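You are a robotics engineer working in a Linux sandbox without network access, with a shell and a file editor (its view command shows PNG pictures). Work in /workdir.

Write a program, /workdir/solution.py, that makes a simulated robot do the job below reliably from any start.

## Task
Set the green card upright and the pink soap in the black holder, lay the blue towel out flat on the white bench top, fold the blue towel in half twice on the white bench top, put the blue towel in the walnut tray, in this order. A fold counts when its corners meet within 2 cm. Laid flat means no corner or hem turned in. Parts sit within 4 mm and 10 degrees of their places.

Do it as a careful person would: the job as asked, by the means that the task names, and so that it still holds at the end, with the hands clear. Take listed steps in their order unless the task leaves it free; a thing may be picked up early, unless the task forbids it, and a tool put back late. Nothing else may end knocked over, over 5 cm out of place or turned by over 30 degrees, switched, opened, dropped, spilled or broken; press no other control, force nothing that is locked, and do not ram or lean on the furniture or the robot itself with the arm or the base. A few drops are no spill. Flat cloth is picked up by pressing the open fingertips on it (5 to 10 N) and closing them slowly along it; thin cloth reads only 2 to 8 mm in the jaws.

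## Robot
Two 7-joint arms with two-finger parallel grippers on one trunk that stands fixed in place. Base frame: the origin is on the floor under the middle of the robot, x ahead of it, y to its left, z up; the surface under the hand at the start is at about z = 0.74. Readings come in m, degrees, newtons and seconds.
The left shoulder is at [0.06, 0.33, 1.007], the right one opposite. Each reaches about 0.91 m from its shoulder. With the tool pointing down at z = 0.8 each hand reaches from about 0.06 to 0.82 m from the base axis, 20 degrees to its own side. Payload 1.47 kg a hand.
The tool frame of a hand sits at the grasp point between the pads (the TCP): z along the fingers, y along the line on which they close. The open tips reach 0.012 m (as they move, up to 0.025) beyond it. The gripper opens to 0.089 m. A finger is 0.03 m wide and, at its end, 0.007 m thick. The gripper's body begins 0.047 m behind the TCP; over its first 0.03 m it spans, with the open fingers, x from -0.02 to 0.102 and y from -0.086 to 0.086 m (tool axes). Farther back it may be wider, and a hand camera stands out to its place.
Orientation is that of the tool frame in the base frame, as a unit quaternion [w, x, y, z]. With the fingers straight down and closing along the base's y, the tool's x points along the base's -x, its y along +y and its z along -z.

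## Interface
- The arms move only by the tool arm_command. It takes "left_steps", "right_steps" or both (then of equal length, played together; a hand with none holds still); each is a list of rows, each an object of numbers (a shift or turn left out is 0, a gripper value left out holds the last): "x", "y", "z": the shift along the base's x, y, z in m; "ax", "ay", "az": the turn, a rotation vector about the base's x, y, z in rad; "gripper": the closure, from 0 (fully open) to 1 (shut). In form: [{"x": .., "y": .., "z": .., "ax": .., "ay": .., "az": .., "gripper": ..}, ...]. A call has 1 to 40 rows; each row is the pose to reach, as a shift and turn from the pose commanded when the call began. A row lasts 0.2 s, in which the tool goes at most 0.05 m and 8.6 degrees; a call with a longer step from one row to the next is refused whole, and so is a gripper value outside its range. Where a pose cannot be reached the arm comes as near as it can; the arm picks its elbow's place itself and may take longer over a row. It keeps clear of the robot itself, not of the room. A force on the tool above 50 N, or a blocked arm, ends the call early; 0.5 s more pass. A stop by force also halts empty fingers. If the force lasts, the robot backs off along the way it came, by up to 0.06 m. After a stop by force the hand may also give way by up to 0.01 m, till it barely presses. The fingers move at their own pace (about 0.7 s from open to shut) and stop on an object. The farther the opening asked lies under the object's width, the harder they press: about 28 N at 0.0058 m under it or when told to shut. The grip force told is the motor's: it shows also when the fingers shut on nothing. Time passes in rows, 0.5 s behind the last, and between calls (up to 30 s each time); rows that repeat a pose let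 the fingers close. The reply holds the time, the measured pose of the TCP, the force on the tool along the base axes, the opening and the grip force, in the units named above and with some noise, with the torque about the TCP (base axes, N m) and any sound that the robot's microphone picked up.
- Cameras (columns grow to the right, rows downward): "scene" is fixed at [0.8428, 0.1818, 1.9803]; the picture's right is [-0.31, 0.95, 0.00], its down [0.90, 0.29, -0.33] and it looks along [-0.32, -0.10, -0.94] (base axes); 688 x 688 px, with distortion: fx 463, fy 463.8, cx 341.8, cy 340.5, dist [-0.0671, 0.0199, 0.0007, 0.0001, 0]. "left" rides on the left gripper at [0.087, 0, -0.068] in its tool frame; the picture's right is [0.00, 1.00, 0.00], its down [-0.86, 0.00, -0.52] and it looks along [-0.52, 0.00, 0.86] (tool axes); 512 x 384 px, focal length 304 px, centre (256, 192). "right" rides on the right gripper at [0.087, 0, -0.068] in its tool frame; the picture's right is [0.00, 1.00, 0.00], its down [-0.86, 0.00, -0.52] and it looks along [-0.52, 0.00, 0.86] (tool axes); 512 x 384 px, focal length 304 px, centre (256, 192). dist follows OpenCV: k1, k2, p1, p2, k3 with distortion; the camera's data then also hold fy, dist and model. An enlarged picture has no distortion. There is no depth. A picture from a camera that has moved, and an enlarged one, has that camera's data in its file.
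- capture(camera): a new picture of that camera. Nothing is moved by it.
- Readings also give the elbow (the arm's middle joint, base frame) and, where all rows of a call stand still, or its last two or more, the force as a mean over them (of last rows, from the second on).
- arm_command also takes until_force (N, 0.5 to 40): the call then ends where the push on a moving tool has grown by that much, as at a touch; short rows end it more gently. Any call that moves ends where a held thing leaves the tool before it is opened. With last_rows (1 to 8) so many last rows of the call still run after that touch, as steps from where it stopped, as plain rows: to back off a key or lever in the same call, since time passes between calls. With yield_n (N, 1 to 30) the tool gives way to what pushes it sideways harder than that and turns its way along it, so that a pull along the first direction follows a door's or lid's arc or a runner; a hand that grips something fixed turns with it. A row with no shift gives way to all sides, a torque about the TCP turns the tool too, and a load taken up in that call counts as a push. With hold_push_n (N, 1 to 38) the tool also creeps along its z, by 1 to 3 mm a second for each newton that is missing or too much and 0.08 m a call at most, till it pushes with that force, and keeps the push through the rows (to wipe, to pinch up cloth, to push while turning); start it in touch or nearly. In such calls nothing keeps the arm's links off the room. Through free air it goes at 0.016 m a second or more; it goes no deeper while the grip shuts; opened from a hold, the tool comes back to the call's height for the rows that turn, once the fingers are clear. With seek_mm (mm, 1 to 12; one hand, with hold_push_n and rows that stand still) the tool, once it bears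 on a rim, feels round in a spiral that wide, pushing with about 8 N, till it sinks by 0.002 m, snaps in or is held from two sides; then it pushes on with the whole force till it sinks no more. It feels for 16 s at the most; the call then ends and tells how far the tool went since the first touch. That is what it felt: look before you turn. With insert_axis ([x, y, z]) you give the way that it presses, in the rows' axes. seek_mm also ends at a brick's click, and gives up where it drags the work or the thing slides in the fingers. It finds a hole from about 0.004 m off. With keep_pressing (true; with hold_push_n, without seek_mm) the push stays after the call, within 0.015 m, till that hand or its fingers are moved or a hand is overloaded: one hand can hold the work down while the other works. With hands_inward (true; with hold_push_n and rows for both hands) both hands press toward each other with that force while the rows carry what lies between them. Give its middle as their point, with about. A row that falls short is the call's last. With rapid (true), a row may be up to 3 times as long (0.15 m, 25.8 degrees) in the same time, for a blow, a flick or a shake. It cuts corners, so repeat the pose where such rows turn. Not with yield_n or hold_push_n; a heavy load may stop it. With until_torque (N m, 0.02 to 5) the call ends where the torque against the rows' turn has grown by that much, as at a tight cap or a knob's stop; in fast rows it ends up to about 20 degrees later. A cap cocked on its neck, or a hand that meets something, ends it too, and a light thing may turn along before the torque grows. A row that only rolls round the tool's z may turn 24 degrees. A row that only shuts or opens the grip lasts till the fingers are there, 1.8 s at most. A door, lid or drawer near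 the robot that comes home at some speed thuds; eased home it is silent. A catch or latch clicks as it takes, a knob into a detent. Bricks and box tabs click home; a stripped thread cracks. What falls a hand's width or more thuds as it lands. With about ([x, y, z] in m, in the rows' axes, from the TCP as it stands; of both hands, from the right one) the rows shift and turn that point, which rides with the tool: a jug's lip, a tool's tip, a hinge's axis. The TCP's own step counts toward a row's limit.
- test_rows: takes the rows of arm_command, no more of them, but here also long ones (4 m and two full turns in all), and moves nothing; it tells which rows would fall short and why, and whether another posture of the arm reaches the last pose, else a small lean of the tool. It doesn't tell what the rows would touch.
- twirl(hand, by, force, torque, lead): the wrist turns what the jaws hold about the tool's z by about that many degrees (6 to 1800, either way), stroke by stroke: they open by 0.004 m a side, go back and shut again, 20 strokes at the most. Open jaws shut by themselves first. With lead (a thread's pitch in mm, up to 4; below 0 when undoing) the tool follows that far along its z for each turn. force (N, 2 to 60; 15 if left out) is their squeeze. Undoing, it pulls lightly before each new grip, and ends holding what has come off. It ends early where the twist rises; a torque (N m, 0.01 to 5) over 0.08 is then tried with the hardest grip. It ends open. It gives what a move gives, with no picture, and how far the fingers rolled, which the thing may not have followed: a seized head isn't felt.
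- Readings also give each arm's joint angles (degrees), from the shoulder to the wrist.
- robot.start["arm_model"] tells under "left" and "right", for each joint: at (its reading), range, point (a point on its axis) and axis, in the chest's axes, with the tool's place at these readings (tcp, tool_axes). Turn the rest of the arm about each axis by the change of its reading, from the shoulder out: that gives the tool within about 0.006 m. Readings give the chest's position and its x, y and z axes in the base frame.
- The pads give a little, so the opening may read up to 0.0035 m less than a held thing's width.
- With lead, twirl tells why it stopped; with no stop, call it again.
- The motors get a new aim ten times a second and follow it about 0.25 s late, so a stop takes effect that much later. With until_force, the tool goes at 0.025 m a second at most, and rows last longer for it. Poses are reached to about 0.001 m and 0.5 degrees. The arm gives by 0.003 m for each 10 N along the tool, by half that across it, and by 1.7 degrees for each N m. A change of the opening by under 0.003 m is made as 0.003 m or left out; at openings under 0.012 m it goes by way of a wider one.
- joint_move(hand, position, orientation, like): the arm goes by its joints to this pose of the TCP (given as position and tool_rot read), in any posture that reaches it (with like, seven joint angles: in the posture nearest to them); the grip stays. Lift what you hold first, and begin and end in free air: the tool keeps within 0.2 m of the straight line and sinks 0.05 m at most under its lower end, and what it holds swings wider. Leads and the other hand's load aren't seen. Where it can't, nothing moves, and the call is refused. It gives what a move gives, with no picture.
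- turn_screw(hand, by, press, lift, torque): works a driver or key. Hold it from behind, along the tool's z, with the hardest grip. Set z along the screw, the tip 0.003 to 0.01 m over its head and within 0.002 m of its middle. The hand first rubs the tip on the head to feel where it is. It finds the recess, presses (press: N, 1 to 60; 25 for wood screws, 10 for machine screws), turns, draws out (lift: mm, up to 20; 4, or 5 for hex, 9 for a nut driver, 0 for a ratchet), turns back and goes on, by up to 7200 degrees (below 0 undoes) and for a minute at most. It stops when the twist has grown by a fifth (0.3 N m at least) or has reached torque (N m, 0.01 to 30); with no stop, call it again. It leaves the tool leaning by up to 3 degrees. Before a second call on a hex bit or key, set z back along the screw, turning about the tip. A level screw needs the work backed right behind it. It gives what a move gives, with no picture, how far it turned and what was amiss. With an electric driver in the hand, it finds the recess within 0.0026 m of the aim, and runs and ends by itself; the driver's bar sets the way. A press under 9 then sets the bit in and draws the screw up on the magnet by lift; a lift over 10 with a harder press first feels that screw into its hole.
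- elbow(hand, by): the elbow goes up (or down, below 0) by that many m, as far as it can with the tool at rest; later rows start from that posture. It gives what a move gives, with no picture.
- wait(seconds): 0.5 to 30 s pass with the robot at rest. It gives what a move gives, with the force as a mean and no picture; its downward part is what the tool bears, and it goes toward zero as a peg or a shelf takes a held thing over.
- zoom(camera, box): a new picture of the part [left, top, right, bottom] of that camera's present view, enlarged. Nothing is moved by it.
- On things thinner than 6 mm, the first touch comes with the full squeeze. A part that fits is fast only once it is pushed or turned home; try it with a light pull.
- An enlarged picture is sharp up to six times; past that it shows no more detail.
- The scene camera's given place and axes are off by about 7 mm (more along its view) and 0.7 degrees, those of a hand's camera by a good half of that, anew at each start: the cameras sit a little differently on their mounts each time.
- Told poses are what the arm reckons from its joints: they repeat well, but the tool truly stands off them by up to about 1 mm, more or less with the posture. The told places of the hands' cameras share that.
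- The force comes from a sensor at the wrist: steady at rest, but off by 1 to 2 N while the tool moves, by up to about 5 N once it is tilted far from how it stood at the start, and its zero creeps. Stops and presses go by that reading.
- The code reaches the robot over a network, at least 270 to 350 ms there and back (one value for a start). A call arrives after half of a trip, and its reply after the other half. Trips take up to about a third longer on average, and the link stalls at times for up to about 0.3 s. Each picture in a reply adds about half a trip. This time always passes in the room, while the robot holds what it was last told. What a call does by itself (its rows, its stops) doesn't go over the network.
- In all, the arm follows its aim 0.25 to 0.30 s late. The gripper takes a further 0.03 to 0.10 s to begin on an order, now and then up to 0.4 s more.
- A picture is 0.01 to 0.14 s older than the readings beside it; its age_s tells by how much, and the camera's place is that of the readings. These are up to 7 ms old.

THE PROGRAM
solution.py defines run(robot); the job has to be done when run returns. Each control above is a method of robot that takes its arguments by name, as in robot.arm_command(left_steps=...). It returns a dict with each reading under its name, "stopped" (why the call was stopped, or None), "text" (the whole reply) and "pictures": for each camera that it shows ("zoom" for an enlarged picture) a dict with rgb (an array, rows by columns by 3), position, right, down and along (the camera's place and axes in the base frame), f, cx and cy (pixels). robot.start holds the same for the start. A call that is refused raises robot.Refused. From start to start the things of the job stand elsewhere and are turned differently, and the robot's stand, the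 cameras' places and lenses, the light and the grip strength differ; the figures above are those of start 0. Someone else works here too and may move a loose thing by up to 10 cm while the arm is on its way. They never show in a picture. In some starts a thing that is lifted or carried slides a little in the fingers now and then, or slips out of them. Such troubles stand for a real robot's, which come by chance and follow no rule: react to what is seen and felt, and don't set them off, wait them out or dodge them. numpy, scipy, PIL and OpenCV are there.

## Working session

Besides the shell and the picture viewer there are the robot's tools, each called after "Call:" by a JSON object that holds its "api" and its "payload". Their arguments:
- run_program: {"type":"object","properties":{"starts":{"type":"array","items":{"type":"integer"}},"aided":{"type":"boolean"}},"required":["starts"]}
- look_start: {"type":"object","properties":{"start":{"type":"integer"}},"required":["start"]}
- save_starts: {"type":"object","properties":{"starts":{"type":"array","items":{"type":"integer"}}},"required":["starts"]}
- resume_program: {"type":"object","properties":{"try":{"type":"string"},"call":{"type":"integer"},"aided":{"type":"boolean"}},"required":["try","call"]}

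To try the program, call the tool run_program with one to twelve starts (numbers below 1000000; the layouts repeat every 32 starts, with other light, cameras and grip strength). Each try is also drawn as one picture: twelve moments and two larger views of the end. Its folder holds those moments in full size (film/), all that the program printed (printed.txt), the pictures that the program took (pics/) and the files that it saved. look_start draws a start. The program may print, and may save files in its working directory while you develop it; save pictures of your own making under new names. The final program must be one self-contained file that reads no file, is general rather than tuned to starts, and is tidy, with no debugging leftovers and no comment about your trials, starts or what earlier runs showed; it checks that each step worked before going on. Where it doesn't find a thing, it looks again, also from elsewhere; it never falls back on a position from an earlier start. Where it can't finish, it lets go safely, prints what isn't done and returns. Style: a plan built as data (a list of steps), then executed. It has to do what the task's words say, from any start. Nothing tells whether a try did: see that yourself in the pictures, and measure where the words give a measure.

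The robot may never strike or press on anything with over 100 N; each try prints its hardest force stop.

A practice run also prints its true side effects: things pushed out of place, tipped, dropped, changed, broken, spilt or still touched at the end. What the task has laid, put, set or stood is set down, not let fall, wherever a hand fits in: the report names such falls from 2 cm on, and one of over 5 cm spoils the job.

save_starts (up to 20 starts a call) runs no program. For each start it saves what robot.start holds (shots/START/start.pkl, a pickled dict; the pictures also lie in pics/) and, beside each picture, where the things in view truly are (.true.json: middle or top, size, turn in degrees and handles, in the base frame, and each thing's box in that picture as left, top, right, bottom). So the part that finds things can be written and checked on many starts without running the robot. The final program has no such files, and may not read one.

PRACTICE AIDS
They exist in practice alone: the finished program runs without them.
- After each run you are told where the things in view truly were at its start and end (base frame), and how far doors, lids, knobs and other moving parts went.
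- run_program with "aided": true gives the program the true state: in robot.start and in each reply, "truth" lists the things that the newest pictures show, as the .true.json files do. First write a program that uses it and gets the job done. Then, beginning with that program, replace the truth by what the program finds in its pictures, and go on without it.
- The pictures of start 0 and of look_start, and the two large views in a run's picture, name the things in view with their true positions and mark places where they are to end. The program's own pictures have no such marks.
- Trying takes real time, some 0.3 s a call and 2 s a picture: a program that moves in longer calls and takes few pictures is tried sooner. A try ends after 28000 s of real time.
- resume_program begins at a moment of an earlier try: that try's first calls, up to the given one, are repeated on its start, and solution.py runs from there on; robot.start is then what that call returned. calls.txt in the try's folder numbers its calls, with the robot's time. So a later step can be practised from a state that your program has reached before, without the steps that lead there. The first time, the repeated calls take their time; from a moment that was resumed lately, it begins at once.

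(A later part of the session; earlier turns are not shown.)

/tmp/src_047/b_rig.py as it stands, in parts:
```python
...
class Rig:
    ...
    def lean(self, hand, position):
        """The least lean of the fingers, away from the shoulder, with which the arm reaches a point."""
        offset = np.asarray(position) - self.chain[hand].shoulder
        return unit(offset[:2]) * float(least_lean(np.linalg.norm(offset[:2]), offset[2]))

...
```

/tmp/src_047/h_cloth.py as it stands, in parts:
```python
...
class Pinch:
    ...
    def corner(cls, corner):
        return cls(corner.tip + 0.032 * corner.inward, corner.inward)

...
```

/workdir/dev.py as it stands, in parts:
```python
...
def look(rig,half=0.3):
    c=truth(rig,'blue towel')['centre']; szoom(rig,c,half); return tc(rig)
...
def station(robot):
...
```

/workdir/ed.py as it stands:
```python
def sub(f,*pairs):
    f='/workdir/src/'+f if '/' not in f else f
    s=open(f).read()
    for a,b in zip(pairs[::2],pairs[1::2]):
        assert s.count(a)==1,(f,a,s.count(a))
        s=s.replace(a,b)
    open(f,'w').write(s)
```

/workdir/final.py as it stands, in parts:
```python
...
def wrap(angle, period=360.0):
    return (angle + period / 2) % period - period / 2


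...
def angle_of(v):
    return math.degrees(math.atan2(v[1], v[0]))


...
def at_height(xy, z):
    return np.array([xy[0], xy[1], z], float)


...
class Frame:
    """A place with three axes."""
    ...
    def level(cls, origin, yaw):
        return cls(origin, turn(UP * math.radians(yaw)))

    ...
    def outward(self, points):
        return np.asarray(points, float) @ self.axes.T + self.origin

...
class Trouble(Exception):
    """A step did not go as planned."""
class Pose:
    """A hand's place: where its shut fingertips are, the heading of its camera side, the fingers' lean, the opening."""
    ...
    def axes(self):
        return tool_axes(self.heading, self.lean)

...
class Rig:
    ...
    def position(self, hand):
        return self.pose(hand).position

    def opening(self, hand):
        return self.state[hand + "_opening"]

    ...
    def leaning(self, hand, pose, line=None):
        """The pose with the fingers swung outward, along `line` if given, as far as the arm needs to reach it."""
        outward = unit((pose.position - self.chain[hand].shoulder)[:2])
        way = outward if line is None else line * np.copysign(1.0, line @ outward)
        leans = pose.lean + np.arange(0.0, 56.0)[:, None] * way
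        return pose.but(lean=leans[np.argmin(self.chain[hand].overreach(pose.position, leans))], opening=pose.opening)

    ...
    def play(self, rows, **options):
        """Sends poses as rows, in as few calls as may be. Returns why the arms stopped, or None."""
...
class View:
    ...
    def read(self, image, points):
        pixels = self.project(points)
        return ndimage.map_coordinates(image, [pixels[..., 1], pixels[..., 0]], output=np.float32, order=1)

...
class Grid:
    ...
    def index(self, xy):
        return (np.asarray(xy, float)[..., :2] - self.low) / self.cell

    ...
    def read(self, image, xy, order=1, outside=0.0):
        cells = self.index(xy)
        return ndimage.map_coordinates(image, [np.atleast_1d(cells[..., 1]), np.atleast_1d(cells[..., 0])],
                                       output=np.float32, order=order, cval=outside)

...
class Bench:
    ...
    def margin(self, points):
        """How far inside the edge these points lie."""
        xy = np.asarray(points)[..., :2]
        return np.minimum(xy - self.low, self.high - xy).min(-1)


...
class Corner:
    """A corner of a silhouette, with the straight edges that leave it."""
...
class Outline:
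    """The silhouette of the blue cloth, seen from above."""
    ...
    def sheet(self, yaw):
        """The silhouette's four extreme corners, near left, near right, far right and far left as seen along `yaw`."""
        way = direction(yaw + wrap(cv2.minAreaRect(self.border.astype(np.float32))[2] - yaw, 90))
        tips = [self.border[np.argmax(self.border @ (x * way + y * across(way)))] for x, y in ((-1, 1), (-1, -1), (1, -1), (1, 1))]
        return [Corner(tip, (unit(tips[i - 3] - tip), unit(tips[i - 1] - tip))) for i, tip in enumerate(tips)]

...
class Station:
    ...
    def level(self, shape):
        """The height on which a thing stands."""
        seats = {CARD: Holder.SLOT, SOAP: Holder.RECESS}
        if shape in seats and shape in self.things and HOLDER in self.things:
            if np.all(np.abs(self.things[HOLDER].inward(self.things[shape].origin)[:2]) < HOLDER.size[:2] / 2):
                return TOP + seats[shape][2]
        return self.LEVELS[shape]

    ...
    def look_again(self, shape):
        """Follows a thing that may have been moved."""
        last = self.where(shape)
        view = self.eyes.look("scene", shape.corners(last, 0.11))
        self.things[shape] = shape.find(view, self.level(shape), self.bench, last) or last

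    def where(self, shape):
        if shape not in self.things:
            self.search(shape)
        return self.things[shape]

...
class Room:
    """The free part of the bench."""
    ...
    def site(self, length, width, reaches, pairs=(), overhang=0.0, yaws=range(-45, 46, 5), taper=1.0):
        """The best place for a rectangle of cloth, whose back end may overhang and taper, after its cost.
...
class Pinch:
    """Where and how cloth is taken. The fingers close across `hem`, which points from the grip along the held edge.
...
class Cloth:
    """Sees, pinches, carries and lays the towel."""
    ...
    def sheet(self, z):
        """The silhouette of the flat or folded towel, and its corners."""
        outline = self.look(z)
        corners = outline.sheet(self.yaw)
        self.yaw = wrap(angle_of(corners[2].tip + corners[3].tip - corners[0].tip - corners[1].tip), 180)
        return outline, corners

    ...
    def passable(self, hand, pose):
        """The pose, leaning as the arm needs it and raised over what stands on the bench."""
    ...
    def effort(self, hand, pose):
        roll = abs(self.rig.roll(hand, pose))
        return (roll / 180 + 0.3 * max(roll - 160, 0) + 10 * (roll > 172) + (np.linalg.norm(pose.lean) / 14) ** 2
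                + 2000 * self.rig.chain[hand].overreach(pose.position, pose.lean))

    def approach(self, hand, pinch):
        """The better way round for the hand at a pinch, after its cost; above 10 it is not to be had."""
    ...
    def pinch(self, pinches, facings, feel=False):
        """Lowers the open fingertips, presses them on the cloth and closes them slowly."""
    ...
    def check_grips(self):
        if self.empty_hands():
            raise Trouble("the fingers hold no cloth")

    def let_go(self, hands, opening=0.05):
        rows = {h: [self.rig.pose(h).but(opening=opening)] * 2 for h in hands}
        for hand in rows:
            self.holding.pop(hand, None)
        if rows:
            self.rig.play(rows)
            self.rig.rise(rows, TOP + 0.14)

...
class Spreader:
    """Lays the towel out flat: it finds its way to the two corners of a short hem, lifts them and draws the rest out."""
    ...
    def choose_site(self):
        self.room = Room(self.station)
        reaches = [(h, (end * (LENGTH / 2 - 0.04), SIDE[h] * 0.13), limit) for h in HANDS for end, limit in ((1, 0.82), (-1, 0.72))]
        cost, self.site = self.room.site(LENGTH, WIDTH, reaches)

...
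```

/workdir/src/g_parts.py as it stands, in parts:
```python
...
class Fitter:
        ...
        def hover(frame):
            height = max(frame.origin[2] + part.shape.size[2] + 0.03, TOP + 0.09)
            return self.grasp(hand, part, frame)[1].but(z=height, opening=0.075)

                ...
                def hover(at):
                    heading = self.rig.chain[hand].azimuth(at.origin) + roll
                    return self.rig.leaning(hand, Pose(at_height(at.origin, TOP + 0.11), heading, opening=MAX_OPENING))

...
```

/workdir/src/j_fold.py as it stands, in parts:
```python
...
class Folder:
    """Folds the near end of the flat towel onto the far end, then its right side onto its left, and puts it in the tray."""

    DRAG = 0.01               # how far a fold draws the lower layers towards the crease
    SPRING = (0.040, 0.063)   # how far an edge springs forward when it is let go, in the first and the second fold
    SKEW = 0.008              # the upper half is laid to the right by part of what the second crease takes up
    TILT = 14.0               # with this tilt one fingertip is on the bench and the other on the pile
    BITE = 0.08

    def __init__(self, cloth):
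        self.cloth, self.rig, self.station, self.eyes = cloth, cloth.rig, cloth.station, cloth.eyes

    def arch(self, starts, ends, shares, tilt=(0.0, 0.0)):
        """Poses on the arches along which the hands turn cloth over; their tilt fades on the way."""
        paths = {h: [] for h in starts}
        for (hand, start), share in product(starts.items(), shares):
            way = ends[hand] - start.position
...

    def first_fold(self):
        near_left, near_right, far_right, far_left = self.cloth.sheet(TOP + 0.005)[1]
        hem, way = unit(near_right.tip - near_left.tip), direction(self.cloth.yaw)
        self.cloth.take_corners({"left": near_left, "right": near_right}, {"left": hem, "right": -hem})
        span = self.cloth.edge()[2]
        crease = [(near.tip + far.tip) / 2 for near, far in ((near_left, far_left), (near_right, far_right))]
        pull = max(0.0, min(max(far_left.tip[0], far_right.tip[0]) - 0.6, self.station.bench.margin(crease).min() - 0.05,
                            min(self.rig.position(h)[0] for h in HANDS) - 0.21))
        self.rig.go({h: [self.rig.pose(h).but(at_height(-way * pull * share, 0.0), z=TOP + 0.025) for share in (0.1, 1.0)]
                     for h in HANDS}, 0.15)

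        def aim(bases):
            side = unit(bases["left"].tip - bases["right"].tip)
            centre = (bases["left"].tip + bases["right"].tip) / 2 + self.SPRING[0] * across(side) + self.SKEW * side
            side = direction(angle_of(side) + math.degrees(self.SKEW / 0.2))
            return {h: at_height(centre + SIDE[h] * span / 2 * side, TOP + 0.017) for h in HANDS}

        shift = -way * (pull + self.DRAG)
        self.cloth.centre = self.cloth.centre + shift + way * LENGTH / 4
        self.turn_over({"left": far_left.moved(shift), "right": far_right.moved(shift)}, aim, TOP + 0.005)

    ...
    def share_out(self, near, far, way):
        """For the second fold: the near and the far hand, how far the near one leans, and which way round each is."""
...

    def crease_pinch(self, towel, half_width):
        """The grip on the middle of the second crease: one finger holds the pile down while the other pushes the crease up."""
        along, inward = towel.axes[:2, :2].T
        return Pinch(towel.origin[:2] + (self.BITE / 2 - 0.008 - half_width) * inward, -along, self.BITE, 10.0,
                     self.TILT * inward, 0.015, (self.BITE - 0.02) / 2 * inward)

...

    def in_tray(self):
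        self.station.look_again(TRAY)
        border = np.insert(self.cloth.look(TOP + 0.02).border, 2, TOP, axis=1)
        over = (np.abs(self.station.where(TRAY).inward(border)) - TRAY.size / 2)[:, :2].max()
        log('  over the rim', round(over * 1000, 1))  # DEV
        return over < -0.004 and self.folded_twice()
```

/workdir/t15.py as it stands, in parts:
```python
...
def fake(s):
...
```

View /workdir/v/a.png

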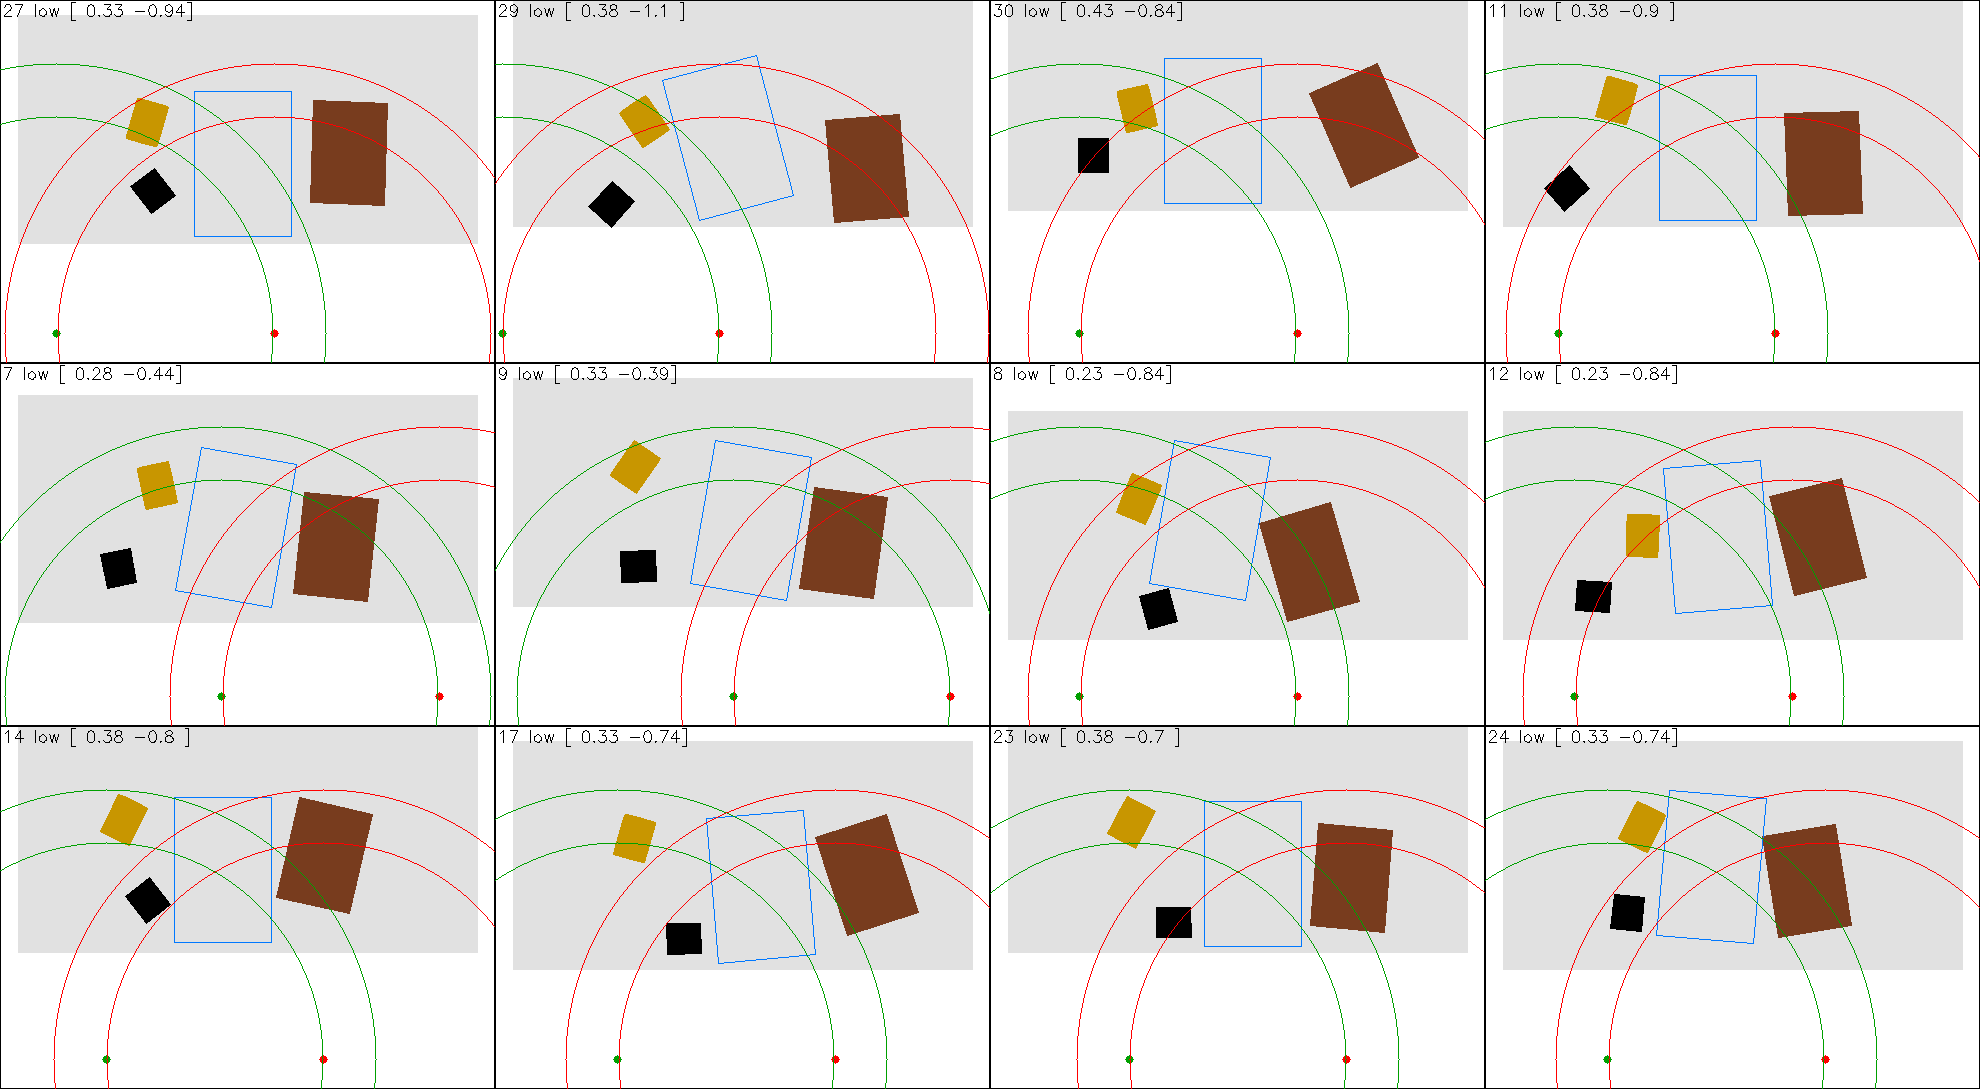

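```bash
cd /workdir; python3 - <<'E'
from ed import sub
s=open('src/j_fold.py').read()
a=s.index('    def crease_pinch('); b=s.index('    def in_tray(')
s=s[:a]+'''    def crease_pinch(self, towel):
        """The grip on the middle of the second crease: one finger holds the pile down while the other pushes the crease up."""
        along, inward = towel.axes[:2, :2].T
        return Pinch(towel.origin[:2] + (self.BITE / 2 - 0.008) * inward, -along, self.BITE, 10.0,
                     self.TILT * inward, 0.015, (self.BITE - 0.02) / 2 * inward)

    def bed(self, towel):
        """Where the middle of the crease is to lie in the tray."""
        tray = self.station.where(TRAY)
        return Frame.level(tray.origin, towel.yaw + wrap(tray.yaw - towel.yaw, 180)) @ Frame.level((0.0, -WIDTH / 4, 0.0), 0)

    def carrying(self, hand, facing, towel, stops):
        """Poses of the hand that holds the crease, each by its distance from the place of the crease, its height and its lean."""
        return [self.rig.leaning(hand, Pose(towel.outward((0.0, y, z)), towel.yaw + facing - 180, lean * towel.axes[:2, 1]),
                                 towel.axes[:2, 0]) for y, z, lean in stops]

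    def take_crease(self):
        """Pinches all layers of the folded towel at its second crease. Returns the hand and where the crease lies."""
        _, near, far, _ = (corner.tip for corner in self.cloth.sheet(TOP + 0.015)[1])
        towel, options = Frame.level(at_height((near + far) / 2, TOP), angle_of(far - near)), []
        for hand in HANDS:
            cost, facing = self.cloth.approach(hand, self.crease_pinch(towel))
            path = self.carrying(hand, facing, towel, self.LIFT) + self.carrying(hand, facing, self.bed(towel), self.LAY)
            options.append((cost + sum(self.cloth.effort(hand, pose) for pose in path) + 3 * (hand == "left"), hand, facing))
        log('  carrier', options)  # DEV
        _, hand, facing = min(options)
        self.cloth.hover({hand: self.crease_pinch(towel)}, {hand: facing})
        outline = Outline(self.eyes.look(hand), towel.origin, 0.08, TOP + 0.015)
        edge = towel.inward(np.insert(outline.border[outline.known], 2, TOP, axis=1))
        edge = edge[(np.abs(edge[:, 0]) < 0.04) & (np.abs(edge[:, 1]) < 0.025), 1]
        if len(edge) < 8:
            raise Trouble("the towel's crease is not where it was")
        towel.origin += np.median(edge) * towel.axes[:, 1]
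        self.cloth.pinch({hand: self.crease_pinch(towel)}, {hand: facing})
        if self.rig.opening(hand) < 0.012:
            self.spread_crease(hand, towel)
            raise Trouble("the fingers hold only some of the layers")
        return hand, towel

    def spread_crease(self, hand, towel):
        """Lets go of the crease the way it was taken."""
        pose, travel = self.rig.pose(hand), self.BITE - 0.02
        self.rig.play({hand: [pose.but(-towel.axes[:, 1] * share * travel / 2, opening=0.02 + share * travel)
                              for share in (0.25, 0.5, 0.75, 1.0)]})
        self.cloth.let_go([hand], self.BITE)

    def put_away(self):
        """Lays the folded towel in the tray, crease first; the fingers lean so that the hanging layers do not shift."""
        hand, towel = self.take_crease()
        path = partial(self.carrying, hand, self.cloth.holding[hand])
        self.rig.go({hand: path(towel, self.LIFT) + path(self.bed(towel), self.LAY[:1])}, 0.12)
        self.cloth.check_grips()
        self.station.look_again(TRAY)
        self.rig.go({hand: path(self.bed(towel), self.LAY)}, 0.08)
        self.cloth.check_grips()
        self.cloth.centre, self.cloth.yaw = self.station.where(TRAY).origin[:2], self.bed(towel).yaw
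        self.spread_crease(hand, self.bed(towel))

'''+s[b:]
open('src/j_fold.py','w').write(s)
sub('j_fold.py','''    BITE = 0.08
''','''    BITE = 0.08               # the opening at which the folded towel is taken
    LIFT = [(0.04, 0.075, -10)]
    LAY = [(0.21, 0.075, -38), (0.1, 0.075, -38), (0.06, 0.045, -35), (0.047, 0.022, -10)]
''','''        crease = [(near.tip + far.tip) / 2 for near, far in ((near_left, far_left), (near_right, far_right))]
        pull = max(0.0, min(max(far_left.tip[0], far_right.tip[0]) - 0.6, self.station.bench.margin(crease).min() - 0.05,
                            min(self.rig.position(h)[0] for h in HANDS) - 0.21))
        self.rig.go({h: [self.rig.pose(h).but(at_height(-way * pull * share, 0.0), z=TOP + 0.025) for share in (0.1, 1.0)]
                     for h in HANDS}, 0.15)
''','''        pull = self.pull(np.array([near_left.tip, near_right.tip]), way)
        self.rig.go({h: [self.cloth.passable(h, self.rig.pose(h).but(at_height(-way * pull * share, 0.0), z=TOP + 0.025))
                         for share in (0.1, 0.55, 1.0)] for h in HANDS}, 0.15)
''','''    def first_fold(self):
''','''    def pull(self, hem, way):
        """How far the flat towel can be drawn in by its near hem, so that the folds are in easier reach."""
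        room = Room(self.station)

        def allowed(pull):
            line = np.linspace(*hem, 20) - way * pull
            return (line[:, 0].min() > 0.19 and (line + way * LENGTH)[:, 0].max() > 0.6
                    and room.bench.margin(line + way * LENGTH / 2).min() > 0.05 and room.grid.read(room.space, line).min() > 0.004)

        return max(takewhile(allowed, np.arange(0.01, 0.25, 0.01)), default=0.0)

    def first_fold(self):
''')
E
cat > t20.py <<'E'
exec(open('/workdir/t15.py').read().split("if __name__")[0])
for s in range(32):
    st=fake(s); c=Cloth(st); S=Spreader(c); S.choose_site(); F=Folder(c); site=S.site; way=site.axes[:2,0]
    pull=F.pull(site.outward([(-0.22,0.147,0),(-0.22,-0.147,0)])[:,:2],way)+0.01
    T=Frame(site.origin-site.axes[:,0]*pull,site.axes)
    K=lambda p,e: Corner(T.outward((*p,0))[:2],[T.axes[:2,:2]@x for x in e])
    L=[]
    def log(*a): L.append(a)
    F.share_out(K((0.005,-0.15),[(1,0),(0,1)]),K((0.22,-0.15),[(-1,0),(0,1)]),T.axes[:2,1])
    o=L[-1][1]; raised=max([l[2] for l in L if l[0]=='  raised'],default=0)
    def log(*a): pass
    tw=T@Frame.level((0.112,0.003,0),0); opts=[]
    for hand in HANDS:
        cost,facing=c.approach(hand,F.crease_pinch(tw)); path=F.carrying(hand,facing,tw,F.LIFT)+F.carrying(hand,facing,F.bed(tw),F.LAY)
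        opts.append((round(float(cost+sum(c.effort(hand,p) for p in path)+3*(hand=='left')),1),hand,[round(p.lean@tw.axes[:2,0]) for p in path]))
    print(s,'site',site.origin[:2].round(2),round(site.yaw),'pull %.2f'%pull,'f2 %.1f'%o[0],o[1][0][0],o[2],'raised %.3f'%raised,*min(opts))
E
python3 t20.py
```

```text
0 site [ 0.62 -0.  ] 0 pull 0.19 f2 6.7 l 0 raised 0.000 24.0 right [0, 12, 12, 11, 3]
1 site [0.56 0.02] 0 pull 0.16 f2 6.5 l 0 raised 0.000 24.0 right [0, -15, -15, -14, -4]
2 site [ 0.51 -0.05] 0 pull 0.11 f2 6.5 l 0 raised 0.000 23.6 right [0, -1, -1, -1, 0]
3 site [0.51 0.01] 0 pull 0.11 f2 6.5 l 0 raised 0.000 23.7 right [0, 9, 9, 8, 2]
4 site [ 0.51 -0.05] 0 pull 0.11 f2 6.5 l 0 raised 0.000 23.6 right [0, -7, -7, -6, -2]
5 site [0.55 0.03] 0 pull 0.15 f2 6.4 l 0 raised 0.000 23.8 right [0, 13, 13, 12, 3]
6 site [0.57 0.19] -10 pull 0.15 f2 6.4 r 0 raised 0.000 26.8 left [0, -1, -1, -1, 0]
7 site [0.57 0.29] -10 pull 0.15 f2 10.5 r 0 raised 0.000 26.7 left [0, 3, 3, 2, 1]
8 site [ 0.59 -0.06] -10 pull 0.01 f2 38.1 l 0 raised 0.032 24.3 right [10, 17, 17, 15, 4]
9 site [0.59 0.28] -10 pull 0.17 f2 25.0 r 12 raised 0.020 26.7 left [0, 1, 1, 1, 0]
10 site [0.51 0.19] 0 pull 0.11 f2 5.9 r 0 raised 0.000 26.8 right [23, 2, 2, 2, 1]
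11 site [ 0.62 -0.12] 0 pull 0.19 f2 14.8 l 0 raised 0.000 23.6 right [0, 1, 1, 1, 0]
12 site [ 0.54 -0.1 ] 5 pull 0.13 f2 29.0 l 0 raised 0.020 23.7 right [0, 6, 6, 5, 2]
13 site [ 0.57 -0.  ] 0 pull 0.17 f2 6.6 l 0 raised 0.000 23.7 right [0, 3, 3, 2, 1]
14 site [ 0.63 -0.02] 0 pull 0.20 f2 11.5 l 0 raised 0.016 24.7 right [0, 5, -9, -8, -2]
15 site [ 0.51 -0.08] 0 pull 0.11 f2 6.6 l 0 raised 0.000 23.9 right [0, 9, 9, 8, 2]
16 site [ 0.62 -0.  ] 0 pull 0.19 f2 6.7 l 0 raised 0.000 23.7 right [0, 9, 9, 8, 2]
17 site [ 0.58 -0.1 ] 5 pull 0.17 f2 16.8 l 0 raised 0.000 23.8 right [0, 9, 9, 8, 2]
18 site [0.55 0.07] 0 pull 0.15 f2 6.0 r 6 raised 0.000 23.9 right [0, 17, 17, 16, 5]
19 site [ 0.52 -0.08] 5 pull 0.11 f2 9.0 l 6 raised 0.004 24.1 right [0, 13, 13, 12, 3]
20 site [ 0.63 -0.04] 0 pull 0.20 f2 6.6 l 0 raised 0.000 23.7 right [0, 10, 10, 10, 3]
21 site [0.59 0.12] 0 pull 0.19 f2 5.8 r 6 raised 0.000 23.7 right [3, 9, 9, 8, 2]
22 site [ 0.51 -0.04] 0 pull 0.11 f2 6.6 l 0 raised 0.000 24.2 right [0, 18, 18, 16, 5]
23 site [ 0.62 -0.04] 0 pull 0.19 f2 16.4 l 12 raised 0.020 23.5 right [0, -3, -3, -3, -1]
24 site [0.64 0.02] -5 pull 0.23 f2 12.2 l 6 raised 0.016 23.6 right [0, 9, 9, 8, 2]
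25 site [0.55 0.03] 0 pull 0.15 f2 6.4 l 0 raised 0.000 23.7 right [0, 10, 10, 9, 3]
26 site [0.54 0.08] 0 pull 0.14 f2 5.8 r 6 raised 0.000 23.8 right [0, 1, 1, 1, 0]
27 site [ 0.57 -0.23] 0 pull 0.17 f2 183.2 l 0 raised 0.000 23.6 right [0, -1, -1, -1, 0]
28 site [0.51 0.14] 0 pull 0.11 f2 5.9 r 6 raised 0.000 24.3 right [8, -1, -1, -1, 0]
29 site [ 0.65 -0.35] 15 pull 0.19 f2 654.0 l 0 raised 0.000 24.2 right [0, -7, -7, -6, -2]
30 site [ 0.67 -0.07] 0 pull 0.19 f2 10.3 l 0 raised 0.000 24.2 right [0, 15, 15, 14, 4]
31 site [0.51 0.29] 0 pull 0.11 f2 7.9 r 0 raised 0.000 27.1 left [0, 5, 5, 4, 1]
```

Call:
{"api": "resume_program", "payload": {"try": "048_start57", "call": 92, "aided": true}}

```text
start 57: the program ran to its end; ended at 2690 s after 883 calls; force stops 0; side effects: none; picture: runs/087_start57/film.png
truly, at the start (base frame, m): black holder middle [0.454, 0.364, 0.755], turned 7.0 degrees; green card middle [0.608, 0.286, 0.783], turned -75.0 degrees; pink soap middle [0.418, 0.2, 0.749], turned -164.0 degrees; blue towel middle [0.457, 0.03, 0.761], its own corners [[0.387, 0.034, 0.743], [0.47, -0.077, 0.743], [0.591, 0.126, 0.743], [0.344, 0.035, 0.766]], 28% lying open; white bench top top [0.629, 0.0, 0.74], turned -90.0 degrees; tray top [0.563, -0.332, 0.745], turned -75.0 degrees; cream card middle [0.648, 0.297, 0.783], turned -75.0 degrees; oak card rack middle [0.649, 0.297, 0.751], turned -75.0 degrees; red card middle [0.689, 0.309, 0.783], turned -75.0 degrees; walnut tray middle [0.563, -0.332, 0.752], turned -75.0 degrees
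truly, at the end (base frame, m): black holder middle [0.454, 0.364, 0.755], turned 7.0 degrees; green card middle [0.45, 0.398, 0.791], turned 7.0 degrees; pink soap middle [0.456, 0.346, 0.765], turned -173.0 degrees; blue towel middle [0.567, 0.016, 0.745], its own corners [[0.379, -0.143, 0.744], [0.339, 0.15, 0.746], [0.783, 0.147, 0.743], [0.739, -0.138, 0.743]], 91% lying open; white bench top top [0.629, 0.0, 0.74], turned -90.0 degrees; tray top [0.563, -0.332, 0.745], turned -75.0 degrees; walnut tray middle [0.563, -0.332, 0.752], turned -75.0 degrees
trouble: no short hem of the towel could be taken
trouble: no short hem of the towel could be taken
trouble: no short hem of the towel could be taken
trouble: no short hem of the towel could be taken
trouble: no short hem of the towel could be taken
trouble: no short hem of the towel could be taken
not done: lay the blue towel out flat
not done: fold the blue towel in half
not done: fold the blue towel in half again
not done: put the blue towel in the walnut tray
```

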